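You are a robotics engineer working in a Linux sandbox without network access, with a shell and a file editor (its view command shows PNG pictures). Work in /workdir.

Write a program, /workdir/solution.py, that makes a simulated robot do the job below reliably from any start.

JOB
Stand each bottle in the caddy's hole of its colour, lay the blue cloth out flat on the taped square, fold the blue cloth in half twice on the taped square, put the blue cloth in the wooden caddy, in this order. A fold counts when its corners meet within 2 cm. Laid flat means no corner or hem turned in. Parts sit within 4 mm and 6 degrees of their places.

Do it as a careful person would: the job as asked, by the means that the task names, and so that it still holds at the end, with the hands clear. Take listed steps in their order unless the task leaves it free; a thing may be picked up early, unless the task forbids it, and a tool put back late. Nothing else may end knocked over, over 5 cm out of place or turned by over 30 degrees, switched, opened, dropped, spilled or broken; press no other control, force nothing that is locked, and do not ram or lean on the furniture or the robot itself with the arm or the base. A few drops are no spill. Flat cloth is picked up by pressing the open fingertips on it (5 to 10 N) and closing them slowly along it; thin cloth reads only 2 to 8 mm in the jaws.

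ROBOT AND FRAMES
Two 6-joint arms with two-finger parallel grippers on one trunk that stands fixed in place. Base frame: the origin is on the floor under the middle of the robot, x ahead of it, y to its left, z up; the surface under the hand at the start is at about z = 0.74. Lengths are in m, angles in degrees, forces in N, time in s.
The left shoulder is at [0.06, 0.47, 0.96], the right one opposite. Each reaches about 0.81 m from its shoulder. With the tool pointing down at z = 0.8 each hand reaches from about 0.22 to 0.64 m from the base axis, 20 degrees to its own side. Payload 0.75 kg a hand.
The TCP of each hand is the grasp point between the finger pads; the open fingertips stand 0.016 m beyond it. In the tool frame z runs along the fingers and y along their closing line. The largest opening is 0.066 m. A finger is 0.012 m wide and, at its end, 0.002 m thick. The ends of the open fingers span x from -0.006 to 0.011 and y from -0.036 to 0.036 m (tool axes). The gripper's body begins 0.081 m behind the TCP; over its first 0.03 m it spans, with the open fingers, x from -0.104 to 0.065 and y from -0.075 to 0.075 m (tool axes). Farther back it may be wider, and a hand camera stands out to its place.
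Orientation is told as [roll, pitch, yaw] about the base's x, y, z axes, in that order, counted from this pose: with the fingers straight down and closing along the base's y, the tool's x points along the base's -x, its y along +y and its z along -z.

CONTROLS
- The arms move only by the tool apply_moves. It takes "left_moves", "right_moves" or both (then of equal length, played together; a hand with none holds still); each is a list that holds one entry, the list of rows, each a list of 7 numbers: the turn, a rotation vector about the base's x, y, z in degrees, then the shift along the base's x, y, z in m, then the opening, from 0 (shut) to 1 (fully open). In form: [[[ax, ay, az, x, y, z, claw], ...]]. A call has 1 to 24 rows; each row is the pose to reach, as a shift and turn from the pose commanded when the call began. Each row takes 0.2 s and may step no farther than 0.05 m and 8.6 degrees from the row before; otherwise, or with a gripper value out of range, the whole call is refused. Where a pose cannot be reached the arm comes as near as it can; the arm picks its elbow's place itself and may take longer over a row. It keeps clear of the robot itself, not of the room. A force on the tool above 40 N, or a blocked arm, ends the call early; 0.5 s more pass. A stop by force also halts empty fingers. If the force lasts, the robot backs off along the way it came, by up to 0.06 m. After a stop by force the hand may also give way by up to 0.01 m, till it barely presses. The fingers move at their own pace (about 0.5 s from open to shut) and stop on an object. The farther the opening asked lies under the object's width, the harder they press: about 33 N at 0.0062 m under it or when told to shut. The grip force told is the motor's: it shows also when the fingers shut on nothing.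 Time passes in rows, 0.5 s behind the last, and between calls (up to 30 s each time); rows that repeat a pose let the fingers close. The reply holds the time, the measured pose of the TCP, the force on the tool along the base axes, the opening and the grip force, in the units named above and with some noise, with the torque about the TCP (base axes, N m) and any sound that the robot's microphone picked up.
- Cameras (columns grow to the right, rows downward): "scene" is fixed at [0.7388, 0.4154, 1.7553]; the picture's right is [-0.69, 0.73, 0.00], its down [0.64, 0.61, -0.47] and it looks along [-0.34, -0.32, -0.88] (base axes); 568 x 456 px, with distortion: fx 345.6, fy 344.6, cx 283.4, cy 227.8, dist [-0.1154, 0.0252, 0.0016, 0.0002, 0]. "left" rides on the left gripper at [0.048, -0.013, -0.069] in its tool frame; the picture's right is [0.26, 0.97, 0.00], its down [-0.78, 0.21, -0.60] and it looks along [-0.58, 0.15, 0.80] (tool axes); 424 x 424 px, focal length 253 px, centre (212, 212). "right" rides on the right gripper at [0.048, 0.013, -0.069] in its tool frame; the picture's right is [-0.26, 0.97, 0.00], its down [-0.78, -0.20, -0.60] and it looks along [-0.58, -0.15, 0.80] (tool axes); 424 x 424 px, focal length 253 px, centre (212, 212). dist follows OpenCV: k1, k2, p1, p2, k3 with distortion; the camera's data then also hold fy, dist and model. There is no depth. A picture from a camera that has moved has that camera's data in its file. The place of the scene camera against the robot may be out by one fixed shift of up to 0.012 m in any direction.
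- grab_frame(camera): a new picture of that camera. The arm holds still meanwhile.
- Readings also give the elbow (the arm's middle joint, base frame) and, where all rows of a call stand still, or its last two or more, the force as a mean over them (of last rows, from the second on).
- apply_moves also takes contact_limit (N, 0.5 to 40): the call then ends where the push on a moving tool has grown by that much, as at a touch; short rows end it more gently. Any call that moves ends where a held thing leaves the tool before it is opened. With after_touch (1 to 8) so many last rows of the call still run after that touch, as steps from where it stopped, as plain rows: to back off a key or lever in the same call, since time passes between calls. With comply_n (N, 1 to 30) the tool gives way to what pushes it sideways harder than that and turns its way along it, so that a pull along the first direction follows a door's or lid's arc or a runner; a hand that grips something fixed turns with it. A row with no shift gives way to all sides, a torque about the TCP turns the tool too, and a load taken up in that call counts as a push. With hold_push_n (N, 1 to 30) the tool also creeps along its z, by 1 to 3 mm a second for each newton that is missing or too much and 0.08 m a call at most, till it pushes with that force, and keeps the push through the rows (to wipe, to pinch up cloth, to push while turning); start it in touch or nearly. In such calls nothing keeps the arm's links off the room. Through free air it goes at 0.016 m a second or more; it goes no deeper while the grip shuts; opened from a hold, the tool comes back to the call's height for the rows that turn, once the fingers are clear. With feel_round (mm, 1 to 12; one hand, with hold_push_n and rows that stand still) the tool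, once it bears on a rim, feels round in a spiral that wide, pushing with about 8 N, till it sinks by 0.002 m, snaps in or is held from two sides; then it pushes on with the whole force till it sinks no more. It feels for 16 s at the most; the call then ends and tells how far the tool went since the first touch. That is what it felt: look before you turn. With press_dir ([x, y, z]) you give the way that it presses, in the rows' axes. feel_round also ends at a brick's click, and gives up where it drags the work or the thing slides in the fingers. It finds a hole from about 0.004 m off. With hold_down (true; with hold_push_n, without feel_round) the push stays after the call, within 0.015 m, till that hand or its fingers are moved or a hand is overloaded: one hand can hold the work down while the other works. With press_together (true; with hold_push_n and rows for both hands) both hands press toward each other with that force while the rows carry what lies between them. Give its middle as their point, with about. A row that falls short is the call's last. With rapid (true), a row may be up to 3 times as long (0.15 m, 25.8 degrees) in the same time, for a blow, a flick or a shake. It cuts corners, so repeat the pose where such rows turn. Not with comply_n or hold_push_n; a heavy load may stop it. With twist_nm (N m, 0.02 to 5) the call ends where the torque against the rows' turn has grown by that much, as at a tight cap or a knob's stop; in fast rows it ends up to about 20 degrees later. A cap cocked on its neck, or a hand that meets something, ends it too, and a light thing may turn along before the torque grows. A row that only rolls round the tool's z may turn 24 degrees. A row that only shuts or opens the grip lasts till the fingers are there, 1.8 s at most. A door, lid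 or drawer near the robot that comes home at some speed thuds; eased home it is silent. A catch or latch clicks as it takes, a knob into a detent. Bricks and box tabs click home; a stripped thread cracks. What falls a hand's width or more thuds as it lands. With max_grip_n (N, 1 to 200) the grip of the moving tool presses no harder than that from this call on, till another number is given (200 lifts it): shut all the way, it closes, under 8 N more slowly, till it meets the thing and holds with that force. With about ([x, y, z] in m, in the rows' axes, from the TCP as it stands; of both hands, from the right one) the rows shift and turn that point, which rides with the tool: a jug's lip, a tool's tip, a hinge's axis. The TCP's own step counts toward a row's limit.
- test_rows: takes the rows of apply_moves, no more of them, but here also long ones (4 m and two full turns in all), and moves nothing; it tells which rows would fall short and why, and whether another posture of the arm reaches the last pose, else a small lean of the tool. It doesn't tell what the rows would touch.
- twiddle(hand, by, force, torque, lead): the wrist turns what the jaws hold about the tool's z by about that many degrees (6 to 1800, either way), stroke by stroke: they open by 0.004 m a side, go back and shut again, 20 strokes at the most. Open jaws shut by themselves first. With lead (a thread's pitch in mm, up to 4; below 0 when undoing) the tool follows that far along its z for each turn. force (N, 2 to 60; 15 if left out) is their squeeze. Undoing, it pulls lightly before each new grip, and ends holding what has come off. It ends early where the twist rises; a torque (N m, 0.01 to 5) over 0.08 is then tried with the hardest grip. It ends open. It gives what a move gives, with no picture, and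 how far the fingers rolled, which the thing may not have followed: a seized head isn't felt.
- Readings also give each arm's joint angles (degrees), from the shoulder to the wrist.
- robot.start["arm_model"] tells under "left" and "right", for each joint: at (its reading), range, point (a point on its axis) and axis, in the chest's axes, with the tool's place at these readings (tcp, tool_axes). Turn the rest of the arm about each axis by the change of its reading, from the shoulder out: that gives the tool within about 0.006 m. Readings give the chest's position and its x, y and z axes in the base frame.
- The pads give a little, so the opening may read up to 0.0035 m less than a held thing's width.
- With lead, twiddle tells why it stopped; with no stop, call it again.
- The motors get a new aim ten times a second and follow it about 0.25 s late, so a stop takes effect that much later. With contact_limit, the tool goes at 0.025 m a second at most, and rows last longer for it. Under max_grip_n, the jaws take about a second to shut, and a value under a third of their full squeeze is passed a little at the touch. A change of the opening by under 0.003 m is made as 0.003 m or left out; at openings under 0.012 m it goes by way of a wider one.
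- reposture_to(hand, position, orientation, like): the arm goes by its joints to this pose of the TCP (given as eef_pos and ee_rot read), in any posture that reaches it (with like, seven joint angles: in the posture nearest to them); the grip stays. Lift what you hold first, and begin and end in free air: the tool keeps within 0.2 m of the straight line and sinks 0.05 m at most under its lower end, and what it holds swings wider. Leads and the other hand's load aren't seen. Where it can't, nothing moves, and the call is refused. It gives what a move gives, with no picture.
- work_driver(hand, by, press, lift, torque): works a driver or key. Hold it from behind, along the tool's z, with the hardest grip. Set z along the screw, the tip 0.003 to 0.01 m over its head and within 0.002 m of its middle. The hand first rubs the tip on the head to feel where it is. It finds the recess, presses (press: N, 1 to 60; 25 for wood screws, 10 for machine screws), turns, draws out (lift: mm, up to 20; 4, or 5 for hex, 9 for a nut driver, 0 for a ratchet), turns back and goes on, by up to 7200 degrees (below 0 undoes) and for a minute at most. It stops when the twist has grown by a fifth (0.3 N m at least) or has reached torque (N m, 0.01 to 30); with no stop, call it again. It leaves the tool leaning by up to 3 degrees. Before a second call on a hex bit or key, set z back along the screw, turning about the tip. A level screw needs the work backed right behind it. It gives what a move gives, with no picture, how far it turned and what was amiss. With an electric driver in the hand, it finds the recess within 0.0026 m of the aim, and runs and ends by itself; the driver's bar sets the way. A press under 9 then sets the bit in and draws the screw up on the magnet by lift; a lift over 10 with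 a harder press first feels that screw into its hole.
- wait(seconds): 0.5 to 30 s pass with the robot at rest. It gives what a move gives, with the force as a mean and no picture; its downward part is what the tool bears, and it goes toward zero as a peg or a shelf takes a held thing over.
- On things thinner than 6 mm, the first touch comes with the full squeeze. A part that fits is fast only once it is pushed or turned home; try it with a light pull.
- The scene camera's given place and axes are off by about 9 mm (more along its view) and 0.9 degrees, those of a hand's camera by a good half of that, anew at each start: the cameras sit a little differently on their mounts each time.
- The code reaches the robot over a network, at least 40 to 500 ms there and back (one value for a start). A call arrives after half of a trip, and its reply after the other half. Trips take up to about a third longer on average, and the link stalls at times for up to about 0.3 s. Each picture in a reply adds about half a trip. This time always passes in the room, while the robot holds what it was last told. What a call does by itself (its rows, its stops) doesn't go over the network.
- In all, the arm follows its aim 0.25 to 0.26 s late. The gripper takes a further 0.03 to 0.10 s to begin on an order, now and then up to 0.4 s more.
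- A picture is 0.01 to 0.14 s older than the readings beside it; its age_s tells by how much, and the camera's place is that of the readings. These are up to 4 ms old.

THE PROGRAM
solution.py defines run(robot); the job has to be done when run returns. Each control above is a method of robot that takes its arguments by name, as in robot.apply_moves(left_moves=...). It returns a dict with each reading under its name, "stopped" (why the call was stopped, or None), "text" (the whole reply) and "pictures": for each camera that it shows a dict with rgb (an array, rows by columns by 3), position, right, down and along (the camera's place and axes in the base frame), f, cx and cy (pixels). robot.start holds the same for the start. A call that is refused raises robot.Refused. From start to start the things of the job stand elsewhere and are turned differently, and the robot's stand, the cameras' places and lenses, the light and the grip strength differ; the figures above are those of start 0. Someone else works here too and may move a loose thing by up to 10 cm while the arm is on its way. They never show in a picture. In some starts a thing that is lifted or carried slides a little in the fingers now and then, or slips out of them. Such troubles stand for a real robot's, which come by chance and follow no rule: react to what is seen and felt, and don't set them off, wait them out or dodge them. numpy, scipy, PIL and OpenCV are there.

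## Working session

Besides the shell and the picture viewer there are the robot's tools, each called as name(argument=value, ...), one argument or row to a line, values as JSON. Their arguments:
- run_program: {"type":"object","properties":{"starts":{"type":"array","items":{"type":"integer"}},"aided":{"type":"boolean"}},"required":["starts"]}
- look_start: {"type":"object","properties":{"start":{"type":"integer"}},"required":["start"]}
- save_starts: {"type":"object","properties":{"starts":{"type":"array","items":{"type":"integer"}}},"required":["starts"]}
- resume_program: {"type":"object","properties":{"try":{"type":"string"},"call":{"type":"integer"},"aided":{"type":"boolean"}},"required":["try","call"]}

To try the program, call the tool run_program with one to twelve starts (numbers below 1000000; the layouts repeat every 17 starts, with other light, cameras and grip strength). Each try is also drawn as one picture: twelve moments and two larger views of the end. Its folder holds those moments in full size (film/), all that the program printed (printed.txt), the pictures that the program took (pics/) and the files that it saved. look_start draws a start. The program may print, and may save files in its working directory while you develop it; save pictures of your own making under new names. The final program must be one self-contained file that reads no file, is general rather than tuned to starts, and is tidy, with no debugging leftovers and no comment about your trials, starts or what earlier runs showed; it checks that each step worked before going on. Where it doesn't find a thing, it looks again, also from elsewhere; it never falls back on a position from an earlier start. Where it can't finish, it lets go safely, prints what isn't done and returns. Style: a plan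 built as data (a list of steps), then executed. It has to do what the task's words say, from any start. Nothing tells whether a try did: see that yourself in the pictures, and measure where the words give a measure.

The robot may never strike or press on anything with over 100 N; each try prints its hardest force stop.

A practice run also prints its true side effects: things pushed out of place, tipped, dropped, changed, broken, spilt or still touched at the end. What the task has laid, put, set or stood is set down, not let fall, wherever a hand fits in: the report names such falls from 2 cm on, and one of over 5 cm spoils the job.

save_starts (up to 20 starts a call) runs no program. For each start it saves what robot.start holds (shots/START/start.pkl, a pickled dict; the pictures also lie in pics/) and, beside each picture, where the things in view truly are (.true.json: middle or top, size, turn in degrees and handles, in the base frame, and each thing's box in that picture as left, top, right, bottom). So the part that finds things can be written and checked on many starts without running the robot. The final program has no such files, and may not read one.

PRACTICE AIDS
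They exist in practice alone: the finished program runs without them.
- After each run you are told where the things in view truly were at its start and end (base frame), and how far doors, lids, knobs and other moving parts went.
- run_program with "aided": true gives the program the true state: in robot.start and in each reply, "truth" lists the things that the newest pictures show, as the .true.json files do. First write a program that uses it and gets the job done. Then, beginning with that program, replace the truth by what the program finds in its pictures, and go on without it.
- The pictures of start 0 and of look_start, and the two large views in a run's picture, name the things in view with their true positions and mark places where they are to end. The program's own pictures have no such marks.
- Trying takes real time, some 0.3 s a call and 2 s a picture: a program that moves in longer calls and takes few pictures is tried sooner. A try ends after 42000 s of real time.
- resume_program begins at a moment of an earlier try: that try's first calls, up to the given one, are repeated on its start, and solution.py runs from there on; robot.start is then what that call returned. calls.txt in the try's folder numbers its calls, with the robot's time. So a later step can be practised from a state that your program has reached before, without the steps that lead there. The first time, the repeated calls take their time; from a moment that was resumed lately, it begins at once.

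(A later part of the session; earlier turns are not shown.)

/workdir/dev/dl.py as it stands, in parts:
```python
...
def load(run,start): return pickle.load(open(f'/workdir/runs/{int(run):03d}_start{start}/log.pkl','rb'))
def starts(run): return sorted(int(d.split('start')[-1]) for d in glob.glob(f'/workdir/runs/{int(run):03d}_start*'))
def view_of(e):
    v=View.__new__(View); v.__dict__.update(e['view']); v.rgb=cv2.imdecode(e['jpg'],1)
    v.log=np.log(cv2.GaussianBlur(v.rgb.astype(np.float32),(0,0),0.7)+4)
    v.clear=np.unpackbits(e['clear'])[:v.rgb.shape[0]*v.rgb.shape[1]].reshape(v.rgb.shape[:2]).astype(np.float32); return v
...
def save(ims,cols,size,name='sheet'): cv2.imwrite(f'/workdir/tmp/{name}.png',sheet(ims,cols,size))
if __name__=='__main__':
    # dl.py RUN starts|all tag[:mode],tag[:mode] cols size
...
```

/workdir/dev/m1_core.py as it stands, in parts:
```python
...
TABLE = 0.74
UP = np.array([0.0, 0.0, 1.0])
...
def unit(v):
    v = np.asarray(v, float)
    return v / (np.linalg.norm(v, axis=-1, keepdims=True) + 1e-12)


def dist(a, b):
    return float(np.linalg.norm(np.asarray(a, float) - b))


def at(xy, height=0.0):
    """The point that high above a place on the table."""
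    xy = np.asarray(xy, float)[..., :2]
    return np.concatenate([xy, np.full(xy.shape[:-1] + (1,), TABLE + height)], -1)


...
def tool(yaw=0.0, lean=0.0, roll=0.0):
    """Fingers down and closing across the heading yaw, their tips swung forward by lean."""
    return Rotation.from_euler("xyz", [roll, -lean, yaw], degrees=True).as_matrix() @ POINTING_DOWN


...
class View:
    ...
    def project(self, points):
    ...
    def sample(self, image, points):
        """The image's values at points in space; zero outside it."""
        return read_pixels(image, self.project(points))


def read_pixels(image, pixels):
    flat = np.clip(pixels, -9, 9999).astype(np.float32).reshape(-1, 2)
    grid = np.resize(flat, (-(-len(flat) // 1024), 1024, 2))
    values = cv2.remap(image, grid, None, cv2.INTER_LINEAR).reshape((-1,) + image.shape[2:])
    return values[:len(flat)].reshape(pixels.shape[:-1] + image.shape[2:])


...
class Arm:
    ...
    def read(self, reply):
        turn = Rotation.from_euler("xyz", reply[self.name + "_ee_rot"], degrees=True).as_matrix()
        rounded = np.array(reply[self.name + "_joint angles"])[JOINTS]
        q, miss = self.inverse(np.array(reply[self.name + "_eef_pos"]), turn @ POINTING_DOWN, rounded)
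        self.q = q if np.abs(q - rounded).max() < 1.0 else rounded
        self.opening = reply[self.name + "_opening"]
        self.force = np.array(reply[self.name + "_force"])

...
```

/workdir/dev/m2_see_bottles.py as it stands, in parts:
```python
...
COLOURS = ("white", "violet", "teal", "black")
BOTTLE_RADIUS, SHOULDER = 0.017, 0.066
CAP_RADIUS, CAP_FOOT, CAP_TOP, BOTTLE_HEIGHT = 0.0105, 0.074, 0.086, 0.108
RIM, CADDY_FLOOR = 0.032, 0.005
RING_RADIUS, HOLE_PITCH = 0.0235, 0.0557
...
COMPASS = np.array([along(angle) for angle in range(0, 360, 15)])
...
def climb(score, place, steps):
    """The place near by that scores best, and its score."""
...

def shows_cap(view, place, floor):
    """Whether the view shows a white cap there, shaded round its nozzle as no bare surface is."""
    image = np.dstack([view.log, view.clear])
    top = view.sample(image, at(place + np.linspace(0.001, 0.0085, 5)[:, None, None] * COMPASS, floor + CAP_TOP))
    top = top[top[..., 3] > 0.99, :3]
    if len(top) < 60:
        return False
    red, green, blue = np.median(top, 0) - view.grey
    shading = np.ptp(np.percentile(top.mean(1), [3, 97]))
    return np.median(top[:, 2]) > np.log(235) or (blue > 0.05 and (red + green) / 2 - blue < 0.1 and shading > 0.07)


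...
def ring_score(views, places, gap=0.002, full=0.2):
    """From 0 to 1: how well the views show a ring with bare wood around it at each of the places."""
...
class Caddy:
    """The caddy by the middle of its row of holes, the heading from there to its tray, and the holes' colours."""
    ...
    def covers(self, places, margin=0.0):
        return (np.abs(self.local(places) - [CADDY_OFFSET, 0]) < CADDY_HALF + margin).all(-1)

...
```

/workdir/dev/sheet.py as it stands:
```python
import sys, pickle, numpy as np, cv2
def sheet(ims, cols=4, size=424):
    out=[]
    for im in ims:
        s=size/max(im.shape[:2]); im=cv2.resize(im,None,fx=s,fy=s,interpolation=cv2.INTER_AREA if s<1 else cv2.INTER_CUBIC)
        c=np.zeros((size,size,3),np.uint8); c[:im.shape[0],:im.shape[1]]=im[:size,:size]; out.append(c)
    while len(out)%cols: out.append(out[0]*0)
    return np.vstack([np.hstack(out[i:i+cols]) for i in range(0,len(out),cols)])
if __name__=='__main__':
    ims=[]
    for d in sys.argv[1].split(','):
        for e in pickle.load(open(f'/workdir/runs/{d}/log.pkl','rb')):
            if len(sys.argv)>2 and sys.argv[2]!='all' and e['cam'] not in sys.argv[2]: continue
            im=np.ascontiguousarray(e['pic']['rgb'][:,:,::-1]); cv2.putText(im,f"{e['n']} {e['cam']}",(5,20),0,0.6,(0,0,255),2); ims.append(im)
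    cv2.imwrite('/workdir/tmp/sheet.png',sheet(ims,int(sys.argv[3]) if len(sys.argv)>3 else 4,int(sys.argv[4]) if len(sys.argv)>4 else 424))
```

View /workdir/tmp/sheet.png

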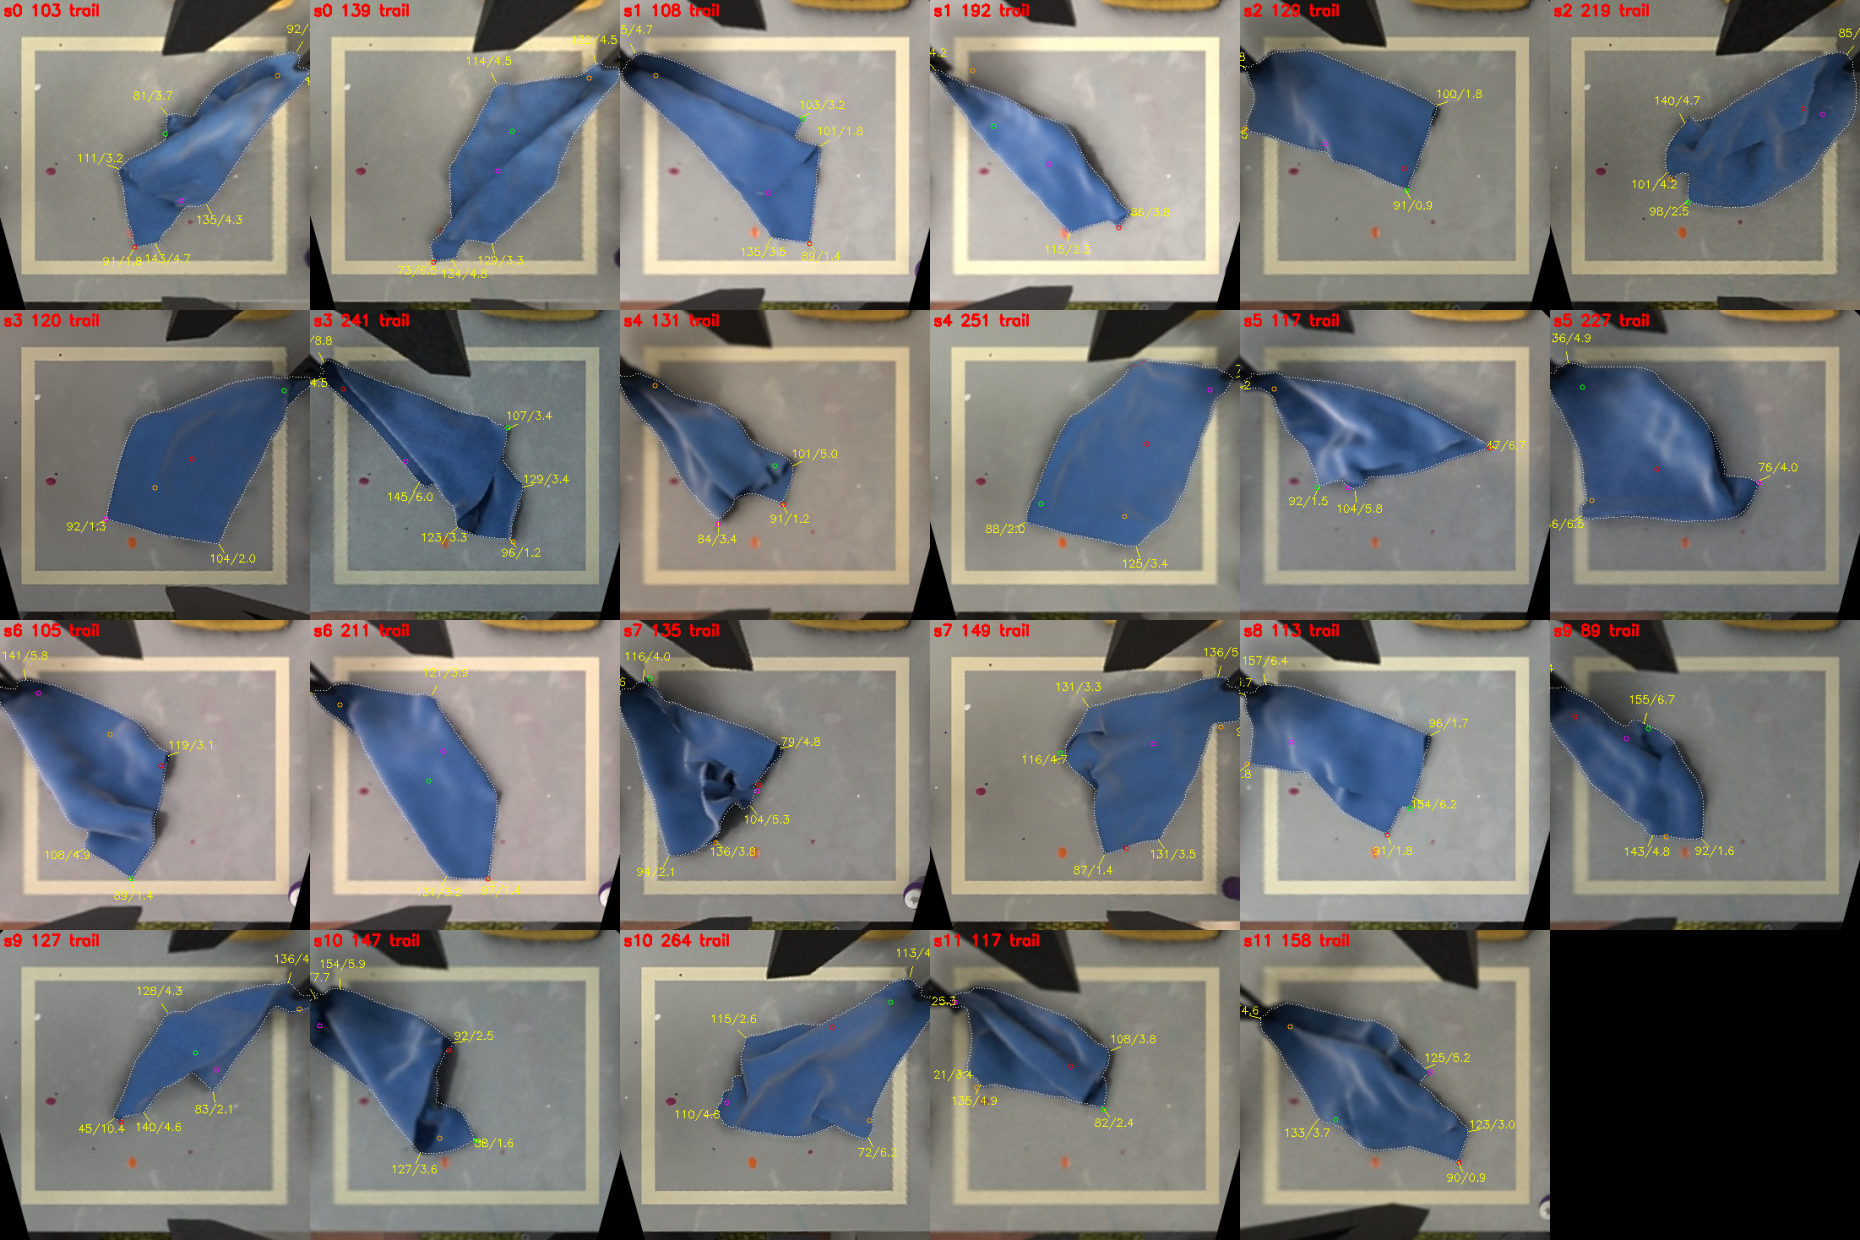

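```bash
cd /workdir; cat > dev/t27.py <<'E'
from dl import *
PROFILE=[(0.0,0.017,0.064,0.017),(0.074,0.0105,0.086,0.0105),(0.086,0.004,0.108,0.002)]
ims=[]
def truth(e,col):
    x=e['truth'][col+' squeeze bottle']; return np.array(x['centre'])-e['origin'],x
for s,n,col in ((0,24,'white'),(9,38,'violet'),(10,56,'violet'),(0,33,'violet'),(9,33,'violet'),(7,35,'white')):
    e=[e for e in load(7,s) if e['n']==n][0]; v=view_of(e); c,x=truth(e,col); print(s,n,x,v.focal)
    f=c-0.054*UP; K=3
    im=cv2.resize(v.rgb,None,fx=K,fy=K,interpolation=cv2.INTER_CUBIC); im=np.ascontiguousarray(np.clip(im[...,::-1]*1.4,0,255).astype(np.uint8))
    for h0,r0,h1,r1 in PROFILE:
        for h,r in ((h0,r0),(h1,r1)):
            P=v.project(f+h*UP+r*np.c_[COMPASS,np.zeros(24)])
            for p in (P+0.5)*K: cv2.circle(im,tuple(int(q) for q in p),1,(0,255,255),-1)
    m=(v.project(f+0.072*UP)*K); ims.append(cv2.getRectSubPix(im,(600,1000),(float(m[0]),float(m[1]))) if e['hands']['right'][2]<0.04 else cv2.resize(cv2.getRectSubPix(im,(240,400),(float(m[0]),float(m[1]))),(600,1000)))
cv2.imwrite('/workdir/tmp/sheet.png',cv2.resize(np.vstack([np.hstack(ims[:3]),np.hstack(ims[3:])]),None,fx=0.8,fy=0.8,interpolation=cv2.INTER_AREA))
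E
python3 dev/t27.py
```

```text
0 24 {'name': 'white squeeze bottle', 'centre': [0.366, -0.267, 0.832], 'size': [0.034, 0.034, 0.108], 'yaw': -116.0, 'tilt': 0, 'foot_top_z': [0.777, 0.886]} [253.2 253.2]
9 38 {'name': 'violet squeeze bottle', 'centre': [0.365, -0.322, 0.831], 'size': [0.034, 0.034, 0.108], 'yaw': 34.0, 'tilt': 0, 'foot_top_z': [0.777, 0.885]} [253.2 253.2]
10 56 {'name': 'violet squeeze bottle', 'centre': [0.365, -0.323, 0.835], 'size': [0.034, 0.034, 0.108], 'yaw': -29.0, 'tilt': 0, 'foot_top_z': [0.781, 0.889]} [253.2 253.2]
0 33 {'name': 'violet squeeze bottle', 'centre': [0.285, -0.23, 0.794], 'size': [0.034, 0.034, 0.108], 'yaw': 158.0, 'tilt': 0, 'foot_top_z': [0.74, 0.848]} [253.2 253.2]
9 33 {'name': 'violet squeeze bottle', 'centre': [0.273, -0.294, 0.794], 'size': [0.034, 0.034, 0.108], 'yaw': -92.0, 'tilt': 0, 'foot_top_z': [0.74, 0.848]} [253.2 253.2]
7 35 {'name': 'white squeeze bottle', 'centre': [0.364, -0.268, 0.83], 'size': [0.034, 0.034, 0.108], 'yaw': -70.0, 'tilt': 0, 'foot_top_z': [0.776, 0.884]} [253.2 253.2]
```

View /workdir/tmp/sheet.png

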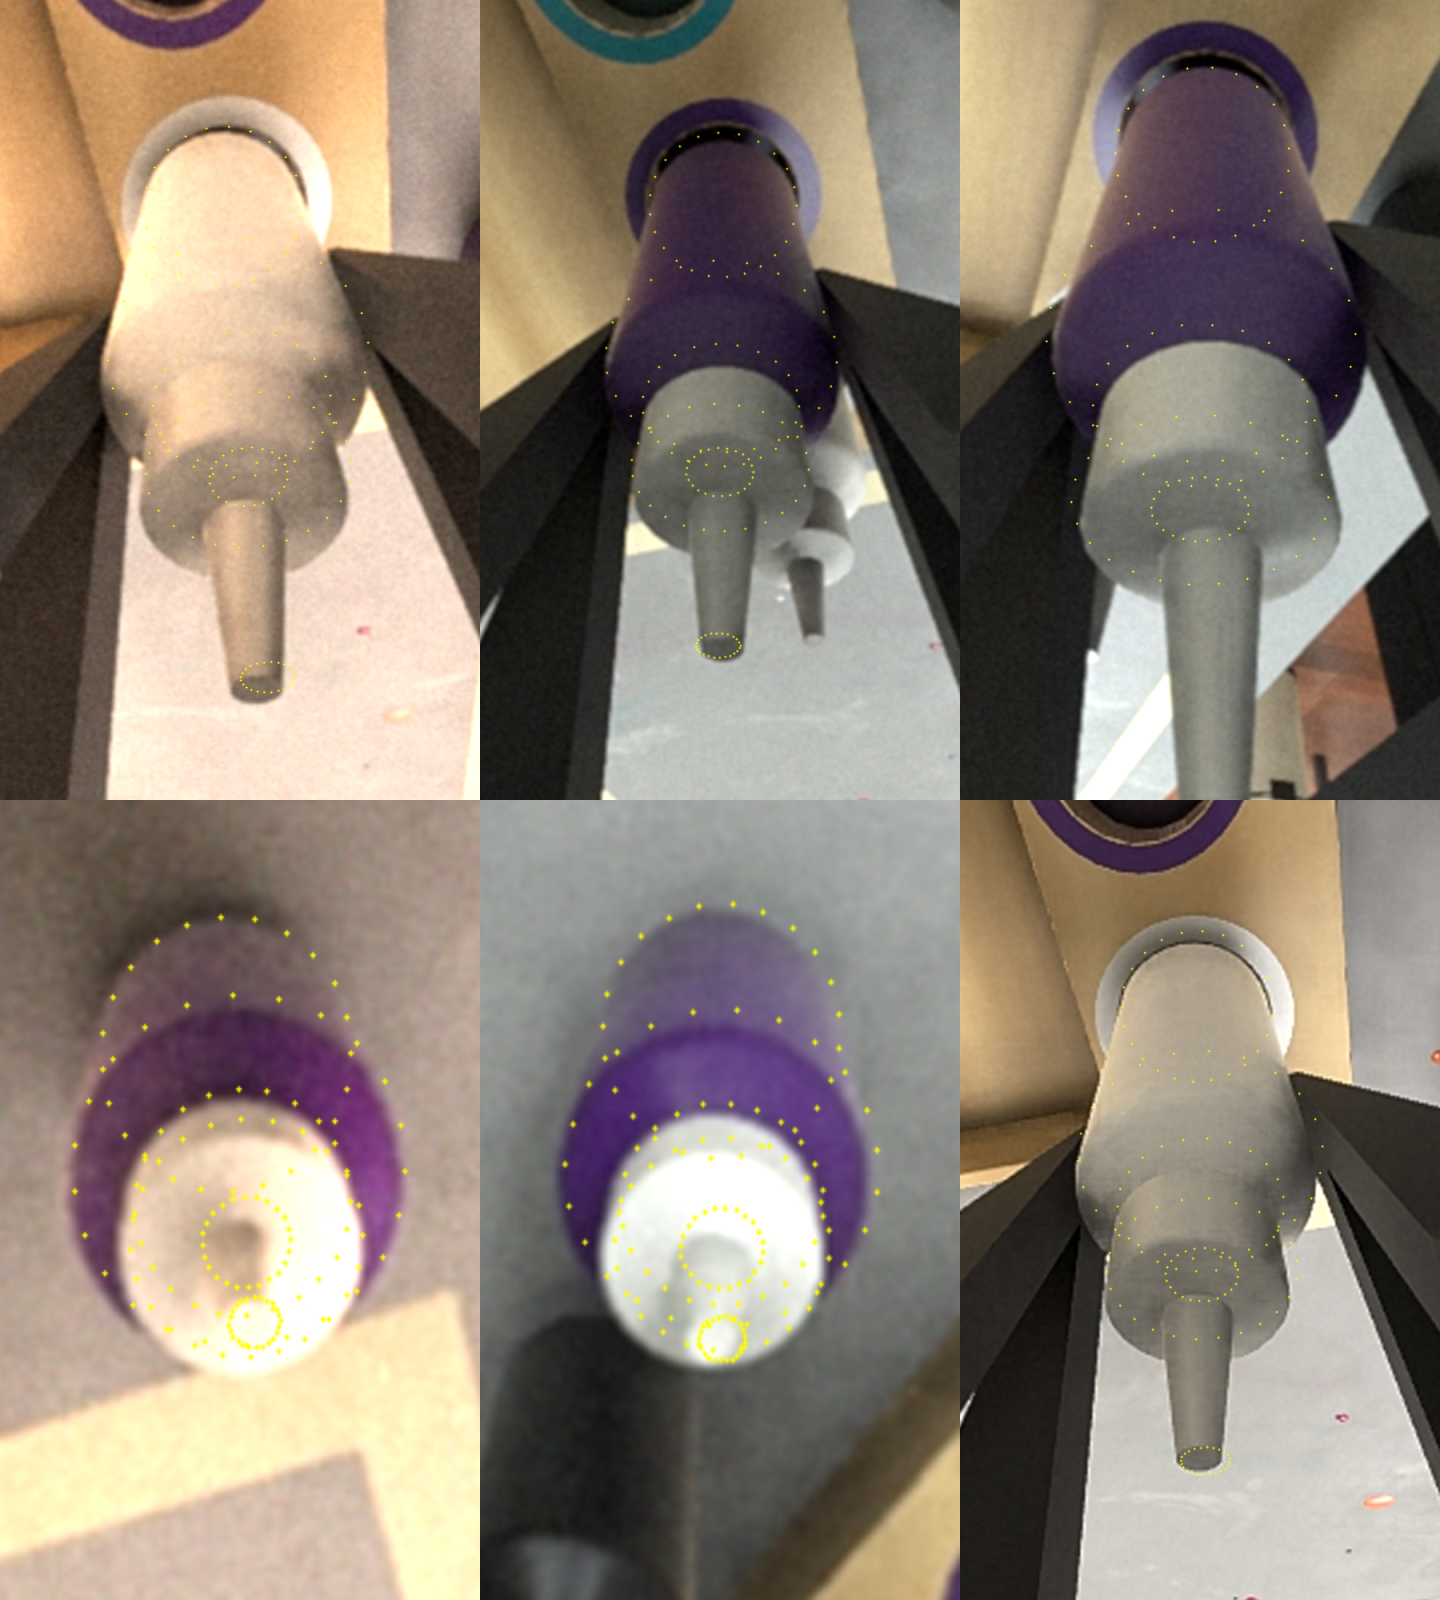

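```bash
cd /workdir; cat > dev/t28.py <<'E'
from dl import *
for s in starts(7):
    L=load(7,s)
    for e in L:
        if e['cam']=='right' and 0.02<e['hands']['right'][2]<0.04 and e['n']<90:
            v=view_of(e)
            col=min(COLOURS,key=lambda c:dist(np.array(e['truth'][c+' squeeze bottle']['centre'])-e['origin'],v.tool[0]))
            x=e['truth'][col+' squeeze bottle']; c=np.array(x['centre'])-e['origin']; cad=np.array(e['truth']['wooden caddy']['centre'])-e['origin']
            hole=cad[:2]+[-0.0825,{'white':1.5,'violet':0.5}[col]*0.0557]
            ring=climb(lambda near: ring_score([v], near, 0.001, 0.4), hole, (0.002, 0.0006, 0.0002))[0]
            print(s,e['n'],e['tag'].ljust(8),col,'bottle-hole',np.round((c[:2]-hole)*1000,1),'foot z',round((x['foot_top_z'][0]-TABLE-RIM)*1000),'tilt',x['tilt'],'| tool-bottle',np.round((v.tool[0][:2]-c[:2])*1000,1),'ring-hole',np.round((ring-hole)*1000,1),'tool-ring',np.round((v.tool[0][:2]-ring)*1000,1))
E
python3 dev/t28.py; python3 - <<'E'
import pickle,numpy as np
np.set_printoptions(suppress=True,precision=4,linewidth=200)
C=pickle.load(open('/workdir/runs/007_start9/calls.pkl','rb'))['calls']
for i in range(36,48):
    n,k,r=C[i]
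    if n=='apply_moves': print(i+1,len(k['right_moves'][0]),np.array(k['right_moves'][0][-1]),r['right_eef_pos'],r['right_joint angles'],r['right_force'])
E
```

```text
0 24          white bottle-hole [ 1.5 -0.6] foot z 5 tilt 0 | tool-bottle [ 0.6 -0.9] ring-hole [0.8 1.2] tool-ring [ 1.3 -2.6]
0 26 overhole white bottle-hole [ 1.5 -0.6] foot z 3 tilt 0 | tool-bottle [0.9 0.1] ring-hole [1.6 1.2] tool-ring [ 0.8 -1.6]
1 23          white bottle-hole [-1.5 -1.6] foot z 6 tilt 1 | tool-bottle [2.4 4. ] ring-hole [2.8 3.4] tool-ring [-1.9 -1. ]
1 29 overhole white bottle-hole [2.5 1.4] foot z 4 tilt 0 | tool-bottle [2.7 4.5] ring-hole [3.  3.6] tool-ring [2.2 2.4]
2 32          white bottle-hole [ 0.5 -0.6] foot z 4 tilt 0 | tool-bottle [ 1.2 -2.2] ring-hole [1.  0.8] tool-ring [ 0.7 -3.6]
2 38 overhole white bottle-hole [-1.5 -2.6] foot z 3 tilt 0 | tool-bottle [ 1.1 -2.3] ring-hole [0.8 0.6] tool-ring [-1.2 -5.5]
3 24          white bottle-hole [-1.5 -0.6] foot z 4 tilt 0 | tool-bottle [1.1 0.5] ring-hole [0.8 1. ] tool-ring [-1.2 -1. ]
3 27 overhole white bottle-hole [ 1.5 -1.6] foot z 3 tilt 0 | tool-bottle [0.5 0.4] ring-hole [0.4 1.4] tool-ring [ 1.6 -2.6]
4 24          white bottle-hole [-0.5 -1.6] foot z 4 tilt 0 | tool-bottle [ 2.  -1.6] ring-hole [2.  1.8] tool-ring [-0.5 -4.9]
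4 30 overhole white bottle-hole [-1.5 -2.6] foot z 3 tilt 1 | tool-bottle [ 2.1 -0.9] ring-hole [2. 2.] tool-ring [-1.4 -5.5]
6 25          white bottle-hole [ 3.5 -0.6] foot z 4 tilt 0 | tool-bottle [1.5 1.4] ring-hole [2.2 1.8] tool-ring [ 2.8 -1. ]
6 28 overhole white bottle-hole [2.5 1.4] foot z 1 tilt 0 | tool-bottle [1.4 1.3] ring-hole [2.4 2.2] tool-ring [1.5 0.6]
7 35          white bottle-hole [-0.5 -1.6] foot z 4 tilt 0 | tool-bottle [1.2 2.6] ring-hole [1.  2.4] tool-ring [-0.3 -1.4]
7 40 overhole white bottle-hole [-0.5  0.4] foot z 4 tilt 0 | tool-bottle [0.9 2.3] ring-hole [0.8 2.6] tool-ring [-0.4  0.1]
9 24          white bottle-hole [ 1.5 -1.6] foot z 6 tilt 0 | tool-bottle [-0.1  4.3] ring-hole [0.4 1.4] tool-ring [1.  1.4]
9 26 overhole white bottle-hole [-0.5 -0.6] foot z 4 tilt 0 | tool-bottle [0.2 5. ] ring-hole [0.6 0.8] tool-ring [-0.9  3.6]
9 38          violet bottle-hole [0.5 0.1] foot z 5 tilt 0 | tool-bottle [-0.   0.4] ring-hole [0.6 1.4] tool-ring [-0.1 -0.9]
9 44 overhole violet bottle-hole [-0.5  3.1] foot z 3 tilt 1 | tool-bottle [0.2 0.3] ring-hole [0.4 1.2] tool-ring [-0.7  2.3]
9 46 stuck    violet bottle-hole [3.5 5.1] foot z -1 tilt 2 | tool-bottle [ 0.1 -0.1] ring-hole [1.  0.8] tool-ring [2.6 4.2]
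10 35          white bottle-hole [ 0.5 -0.6] foot z 6 tilt 1 | tool-bottle [-1.1 -1.9] ring-hole [-0.2  0.4] tool-ring [-0.4 -2.9]
10 41 overhole white bottle-hole [-2.5 -1.6] foot z 4 tilt 0 | tool-bottle [-0.9 -2. ] ring-hole [0.2 0.6] tool-ring [-3.6 -4.2]
10 56          violet bottle-hole [ 0.5 -0.9] foot z 9 tilt 0 | tool-bottle [-2.3  1.2] ring-hole [-0.4 -0.4] tool-ring [-1.4  0.7]
10 58 overhole violet bottle-hole [-0.5 -2.9] foot z 3 tilt 1 | tool-bottle [-2.2  0.5] ring-hole [-0.2 -0.6] tool-ring [-2.5 -1.8]
37 24 [ -6.7599   4.511  124.8048   0.0839  -0.0274   0.0321   0.    ] [0.3668, -0.3165, 0.8408] [28.7, 11.4, 0.0, 121.0, -5.0, 46.8, -60.9] [0.3, 0.3, 2.7]
39 1 [0.1524 0.2525 0.1247 0.0034 0.0063 0.0015 0.    ] [0.3658, -0.314, 0.8387] [29.1, 12.0, 0.0, 120.5, -4.9, 47.1, -60.5] [-6.2, -4.5, 0.2]
40 1 [ 0.0965  0.2221 -0.2121  0.0021 -0.0017  0.0002  0.    ] [0.3669, -0.3134, 0.8381] [28.9, 12.5, 0.0, 120.0, -4.5, 47.6, -61.0] [-6.4, -2.9, 0.7]
41 1 [ 0.5656 -1.4864  0.0683  0.0001 -0.0012  0.0081  0.    ] [0.3676, -0.3146, 0.8377] [28.7, 12.5, 0.0, 120.1, -4.5, 47.3, -61.3] [6.4, 3.1, -3.2]
42 1 [-0.1318  0.0693 -0.1441 -0.0021  0.0009  0.0006  0.    ] [0.3665, -0.315, 0.8373] [28.8, 12.4, 0.0, 120.3, -4.6, 47.3, -60.6] [6.3, 2.9, -4.7]
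43 1 [ 0.3775 -0.5526  0.8356  0.0043  0.0035  0.0047  0.    ] [0.3662, -0.314, 0.8395] [29.0, 12.1, 0.0, 120.3, -4.7, 47.5, -60.9] [-0.4, -0.1, -5.8]
45 4 [-0.6029  1.8465 -0.3573 -0.0052 -0.004  -0.0301  0.    ] [0.3696, -0.312, 0.8336] [28.8, 12.9, 0.0, 120.6, -4.3, 45.3, -61.1] [-5.7, -1.6, 21.0]
47 3 [0. 0. 0. 0. 0. 0. 0.] [0.3703, -0.3195, 0.8272] [27.7, 13.9, 0.0, 120.5, -4.4, 45.4, -62.4] [1.2, 0.9, 3.4]
48 3 [-0.2751  1.0602  0.2635 -0.0043 -0.0013 -0.0274  0.    ] [0.3708, -0.3226, 0.8066] [27.2, 16.8, 0.0, 121.5, -4.8, 41.7, -62.6] [2.0, -4.1, 8.3]
```

```bash
cd /workdir; cat > dev/t29.py <<'E'
from dl import *
import time
# foot height, shoulder h, cap r, cap foot, cap top, nozzle r0, r1
P0=np.array([0.0015,0.066,0.0105,0.076,0.089,0.004,0.002])
def silhouette(view, feet, axes, P):
    parts=(((P[0],0.017),(P[1],0.017),9,5,0),((P[3],P[2]),(P[4],P[2]),7,2,7),((P[4]+0.002,P[5]),(0.108,P[6]),0,4,3))
    sight=view.p-feet; rise=(sight*axes).sum(-1,keepdims=True); toward=sight-rise*axes; far=np.linalg.norm(toward,axis=-1,keepdims=True)
    toward=toward/far; beside=np.cross(axes,toward); A,S=[],[]; H,Rr=[],[]
    for (low,wide),(high,narrow),below,sides,above in parts:
        edge=np.arccos(np.clip((wide+(narrow-wide)*(rise-low)/(high-low))/far,-1,1))
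        share=np.r_[np.zeros(below),np.tile(np.linspace(0.15,0.85,sides),2),np.ones(above)]
        A.append(np.hstack([edge*np.linspace(-0.9,0.9,below),edge*np.repeat([-1,1],sides),np.pi+(np.pi-edge)*np.linspace(-0.9,0.9,above)]))
        H.append(low+(high-low)*share); Rr.append(wide+(narrow-wide)*share)
    A=np.hstack(A)[...,None]; H=np.hstack(H)[:,None]; Rr=np.hstack(Rr)[:,None]
    ways=np.cos(A)*toward[:,None]+np.sin(A)*beside[:,None]
    pts=feet[:,None]+H*axes[:,None]+Rr*ways
    return pts,ways
def score(view,feet,axes,P,gap,full):
    pts,ways=silhouette(view,feet,axes,P)
    px=view.project(pts); n=unit(view.project(pts+0.0005*ways)-px)*gap
    d=np.abs(read_pixels(view.log,px+n)-read_pixels(view.log,px-n)).max(-1)
    inside=((px>3)&(px<420)).all(-1)
    return (np.tanh(d/full)*inside).mean(-1)
def fit(view,foot,axis,P,shift,tilt,rng,stages=((5,0.3),(3,0.3),(2,0.4),(1.5,0.5),(1,0.5),(1,0.5),(1,0.5),(1,0.5)),n=1500):
    mean=np.zeros(6); cov=np.diag(np.r_[shift,tilt]**2)
    for gap,full in stages:
        x=rng.multivariate_normal(mean,cov,n); axes=unit(axis+x[:,3:]); feet=foot+0.046*(axis-axes)+x[:,:3]
        sc=score(view,feet,axes,P,gap,full); top=np.argsort(-sc)[:n//25]
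        mean=x[top].mean(0); cov=np.cov(x[top].T)*1.3+0.02*cov
    return feet[top[0]],axes[top[0]],sc[top[0]]
if __name__=='__main__':
    data=[]
    for s in starts(7):
        for e in load(7,s):
            if e['cam']=='right' and 0.02<e['hands']['right'][2]<0.04 and e['n']<90:
                v=view_of(e); col=min(COLOURS,key=lambda c:dist(np.array(e['truth'][c+' squeeze bottle']['centre'])-e['origin'],v.tool[0]))
                c=np.array(e['truth'][col+' squeeze bottle']['centre'])-e['origin']; data.append((s,e['n'],v,c-0.054*UP))
    rng=np.random.default_rng(0); P=P0.copy()
    for it in range(5):
        t=time.time(); F=[fit(v,f,UP,P,[0.002]*3,[0.02,0.02,1e-6],rng) for s,n,v,f in data]
        print(it,np.round(P*1000,2),np.mean([f[2] for f in F]).round(3),round((time.time()-t)/len(data),2))
        for k in range(7):
            cand=[P+np.eye(7)[k]*d*(0.3 if k in (2,5,6) else 1) for d in np.arange(-0.002,0.0021,0.00025)]
            P=max(cand,key=lambda Q:sum(score(d[2],f[0][None],f[1][None],Q,1,0.5)[0] for d,f in zip(data,F))) if k!=1 else P
    for d,f in zip(data,F): print(d[0],d[1],np.round((f[0]-d[3])*1000,1),np.round(np.degrees(f[1][:2]),1),round(float(f[2]),2))
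E
python3 dev/t29.py
```

```text
0 [ 1.5 66.  10.5 76.  89.   4.   2. ] 0.567 0.19
1 [ 1.5  66.   10.58 76.75 89.25  4.    1.92] 0.583 0.2
2 [ 1.5  66.   10.58 77.   89.25  4.08  1.92] 0.586 0.17
3 [ 1.5  66.   10.58 77.25 89.25  4.08  1.92] 0.587 0.14
4 [ 1.5  66.   10.58 77.25 89.25  4.08  1.92] 0.587 0.14
0 24 [ 0.4  0.7 -0.4] [0.4 0.8] 0.54
0 26 [ 0.6  1.3 -0.2] [0.4 1. ] 0.55
1 23 [ 2.2  2.6 -2.1] [0.7 1.1] 0.56
1 29 [ 2.9  3.4 -1.7] [0.1 0.7] 0.62
2 32 [ 1.5  0.6 -1.3] [-0.1  0.3] 0.62
2 38 [ 1.3  0.6 -1.7] [0.  0.4] 0.56
3 24 [ 0.8  1.2 -2.2] [0.1 0.7] 0.57
3 27 [ 0.2  1.7 -2.6] [-0.1  0.5] 0.59
4 24 [ 2.1  1.4 -1.3] [0.1 1.1] 0.48
4 30 [ 1.8  1.9 -1.9] [0.8 1.1] 0.5
6 25 [ 1.6  1.2 -2.2] [0.2 0.8] 0.58
6 28 [ 1.2  1.6 -1.7] [0.6 0.4] 0.59
7 35 [ 1.5  2.6 -2.5] [-0.1  0.6] 0.58
7 40 [ 1.1  2.4 -2.5] [-0.1  0.4] 0.63
9 24 [ 0.6  0.3 -0.7] [0.  0.7] 0.57
9 26 [ 1.   1.1 -1.5] [-0.1  0.5] 0.56
9 38 [ 0.5  1.4 -0.4] [-0.2 -0.1] 0.67
9 44 [ 0.1  1.1 -0.9] [0.4 0.1] 0.69
9 46 [ 0.3  1.2 -0.6] [-0.  -1.2] 0.71
10 35 [ 0.  -0.2 -1.1] [-0.4  1.4] 0.54
10 41 [-0.2 -0.3 -0.8] [0.1 1.4] 0.5
10 56 [-1.1 -0.4 -1.3] [0.  0.4] 0.65
10 58 [-1.1 -1.6 -0.9] [0.1 1. ] 0.68
```

```bash
cd /workdir/dev; cp -r . ../dev_run7 2>/dev/null; python3 - <<'E'
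s=open('m2_see_bottles.py').read()
s=s.replace("""CAP_RADIUS, CAP_FOOT, CAP_TOP, BOTTLE_HEIGHT = 0.0105, 0.074, 0.086, 0.108
""","""CAP_TOP, BOTTLE_HEIGHT = 0.089, 0.108
# Body, cap and nozzle: height and radius at both ends; how many points mark the lower end, a side, the upper end.
BOTTLE_PARTS = (((0.0015, BOTTLE_RADIUS), (SHOULDER, BOTTLE_RADIUS), 9, 5, 8),
                ((0.0772, 0.0106), (CAP_TOP, 0.0106), 7, 2, 7),
                ((0.091, 0.0041), (BOTTLE_HEIGHT, 0.0019), 0, 3, 2))
""")
new='''def silhouette(view, feet, axes):
    """Points on the outlines of bottles in any pose as the camera sees them, and their outward directions."""
    rise = ((view.p - feet) * axes).sum(-1, keepdims=True)
    toward = view.p - feet - rise * axes
    far = np.linalg.norm(toward, axis=-1, keepdims=True) + 1e-9
    angles, profile = [], []
    for low, high, below, sides, above in BOTTLE_PARTS:
        slope = (high[1] - low[1]) / (high[0] - low[0])
        edge = np.arccos(np.clip((low[1] + slope * (rise - low[0])) / far, -1, 1))
        angles += [edge * np.linspace(-0.9, 0.9, below), edge * np.repeat([-1, 1], sides),
                   np.pi + (np.pi - edge) * np.linspace(-0.9, 0.9, above)]
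        shares = np.r_[np.zeros(below), np.tile(np.linspace(0.15, 0.85, sides), 2), np.ones(above)]
        profile.append(low + shares[:, None] * np.subtract(high, low))
    angles, profile = np.hstack(angles)[..., None], np.vstack(profile)
    ways = np.cos(angles) * (toward / far)[:, None] + np.sin(angles) * np.cross(axes, toward / far)[:, None]
    return feet[:, None] + profile[:, :1] * axes[:, None] + profile[:, 1:] * ways, ways


def outline_score(views, feet, axes, gap=1.5, full=0.25):
    """From 0 to 1: how well the views show the outlines of bottles in those poses. gap is in pixels."""
    total, counted = 0, 0
    for view in views:
        points, ways = silhouette(view, feet, axes)
        pixels = view.project(points)
        across = gap * unit(view.project(points + 0.0005 * ways) - pixels)
        contrast = np.abs(read_pixels(view.log, pixels + across) - read_pixels(view.log, pixels - across)).max(-1)
        seen = read_pixels(view.clear, pixels - 3 * across) > 0.99
        total, counted = total + (np.tanh(contrast / full) * seen).sum(-1), counted + seen.sum(-1)
    return total / (counted + 8)


def fit_bottle(views, foot, axis, shifts, tilts, tries=1500):
    """The pose (foot, axis) near the given one that fits the views best, and its score.

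    shifts and tilts: the directions in which it is in doubt, each as long as that doubt.
    """
    chance = np.random.default_rng(0)
    modes = np.array([[*shift, 0, 0, 0] for shift in shifts] + [[0, 0, 0, *tilt] for tilt in tilts])
    mean, spread = np.zeros(len(modes)), np.eye(len(modes))
    for gap, full in ((5, 0.3), (4, 0.3), (3, 0.3), (2, 0.4), (1.5, 0.5), (1, 0.5), (1, 0.5), (1, 0.5)):
        draws = chance.multivariate_normal(mean, spread, tries)
        axes = unit(axis + draws @ modes[:, 3:])
        feet = foot + draws @ modes[:, :3] + (axis - axes) * BOTTLE_HEIGHT * 0.42
        best = np.argsort(-outline_score(views, feet, axes, gap, full))[:tries // 25]
        mean, spread = draws[best].mean(0), 1.3 * np.cov(draws[best].T) + 0.02 * spread
    foot, axis = feet[best[:1]], axes[best[:1]]
    return foot[0], axis[0], float(outline_score(views, foot, axis)[0])


def shows_cap('''
s=s.replace("def shows_cap(",new,1)
open('m2_see_bottles.py','w').write(s)
E
cat > t30.py <<'E'
from dl import *
rng=np.random.default_rng(1); T=[];Fs=[]
for s in starts(7):
    L=load(7,s); seen=set()
    for e in L:
        if e['cam']=='right' and e['hands']['right'][2]>0.06 and abs(e['hands']['right'][0][2]-TABLE-0.14)<0.01 and e['tag']=='' and e['n']<100:
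            v=view_of(e); key=tuple(np.round(v.tool[0][:2],2))
            if key in seen: continue
            seen.add(key)
            B={c:np.array(e['truth'][c+' squeeze bottle']['centre'])-e['origin'] for c in COLOURS}
            col=min(COLOURS,key=lambda c:dist(B[c][:2],v.tool[0][:2]))
            if dist(B[col][:2],v.tool[0][:2])>0.01: continue
            f,a,sc=fit_bottle([v],at(v.tool[0]),UP,np.eye(3)[:2]*0.004,[],400)
            bad=[]
            for k in range(14):
                p=v.tool[0][:2]+rng.uniform(-0.06,0.06,2)
                if min(dist(p,b[:2]) for b in B.values())>0.035 and p[0]>-0.19 and not Caddy(np.array([-0.0675,-0.35]),0).covers(p[None],0.015)[0] and v.sample(v.clear,at(p[None],0.05))[0]>0.9:
                    bad.append(fit_bottle([v],at(p),UP,np.eye(3)[:2]*0.004,[],400)[2])
            print(s,e['n'],col,np.round((f-B[col])[:2]*1000,1),round(sc,2),'false max',np.round(max(bad,default=0),2))
E
python3 t30.py
```

```text
0 19 white [1.7 5.4] 0.5 false max 0.34
0 33 violet [0.8 1.1] 0.59 false max 0.35
0 41 violet [0.9 1.3] 0.56 false max 0.62
1 19 white [4.1 2.1] 0.45 false max 0.38
1 36 violet [-0.3 -1.6] 0.54 false max 0.3
1 44 violet [-0.3 -0.2] 0.59 false max 0.34
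2 19 white [1.4 1. ] 0.4 false max 0.42
2 27 white [0.8 1.6] 0.53 false max 0.36
2 47 violet [-0.  -2.5] 0.53 false max 0.33
2 77 violet [ 0.1 -2.4] 0.54 false max 0.43
3 19 white [1.  2.6] 0.53 false max 0.21
3 34 violet [0.9 1.7] 0.6 false max 0.33
4 19 white [2.8 2.1] 0.47 false max 0.42
4 39 violet [-0.1 -1. ] 0.55 false max 0.3
4 51 violet [-0.2 -0.4] 0.55 false max 0.32
4 57 violet [-0.3 -1.2] 0.54 false max 0.37
4 81 violet [-0.3 -1.7] 0.53 false max 0.31
5 19 white [2.1 2.3] 0.59 false max 0.61
5 49 white [1.4 2.3] 0.56 false max 0.6
5 61 white [2.1 2.2] 0.52 false max 0.21
6 19 white [1.5 2.3] 0.34 false max 0.46
6 35 violet [ 0.4 -0.4] 0.6 false max 0.4
7 19 white [2.3 2.2] 0.47 false max 0.55
7 49 violet [ 0.5 -1.5] 0.55 false max 0.34
8 19 white [0.7 2.6] 0.5 false max 0.25
8 37 white [1.2 2. ] 0.55 false max 0.43
9 19 white [1.8 2.4] 0.46 false max 0.36
9 33 violet [ 0.2 -2.1] 0.67 false max 0.52
10 19 white [2.2 2. ] 0.4 false max 0.47
10 30 white [2.4 2.2] 0.4 false max 0.39
10 50 violet [ 3.3 -1. ] 0.66 false max 0.47
10 67 teal [0.8 2.1] 0.61 false max 0.63
11 19 white [0.9 1.8] 0.49 false max 0.38
11 27 white [0.9 1.6] 0.53 false max 0.39
```

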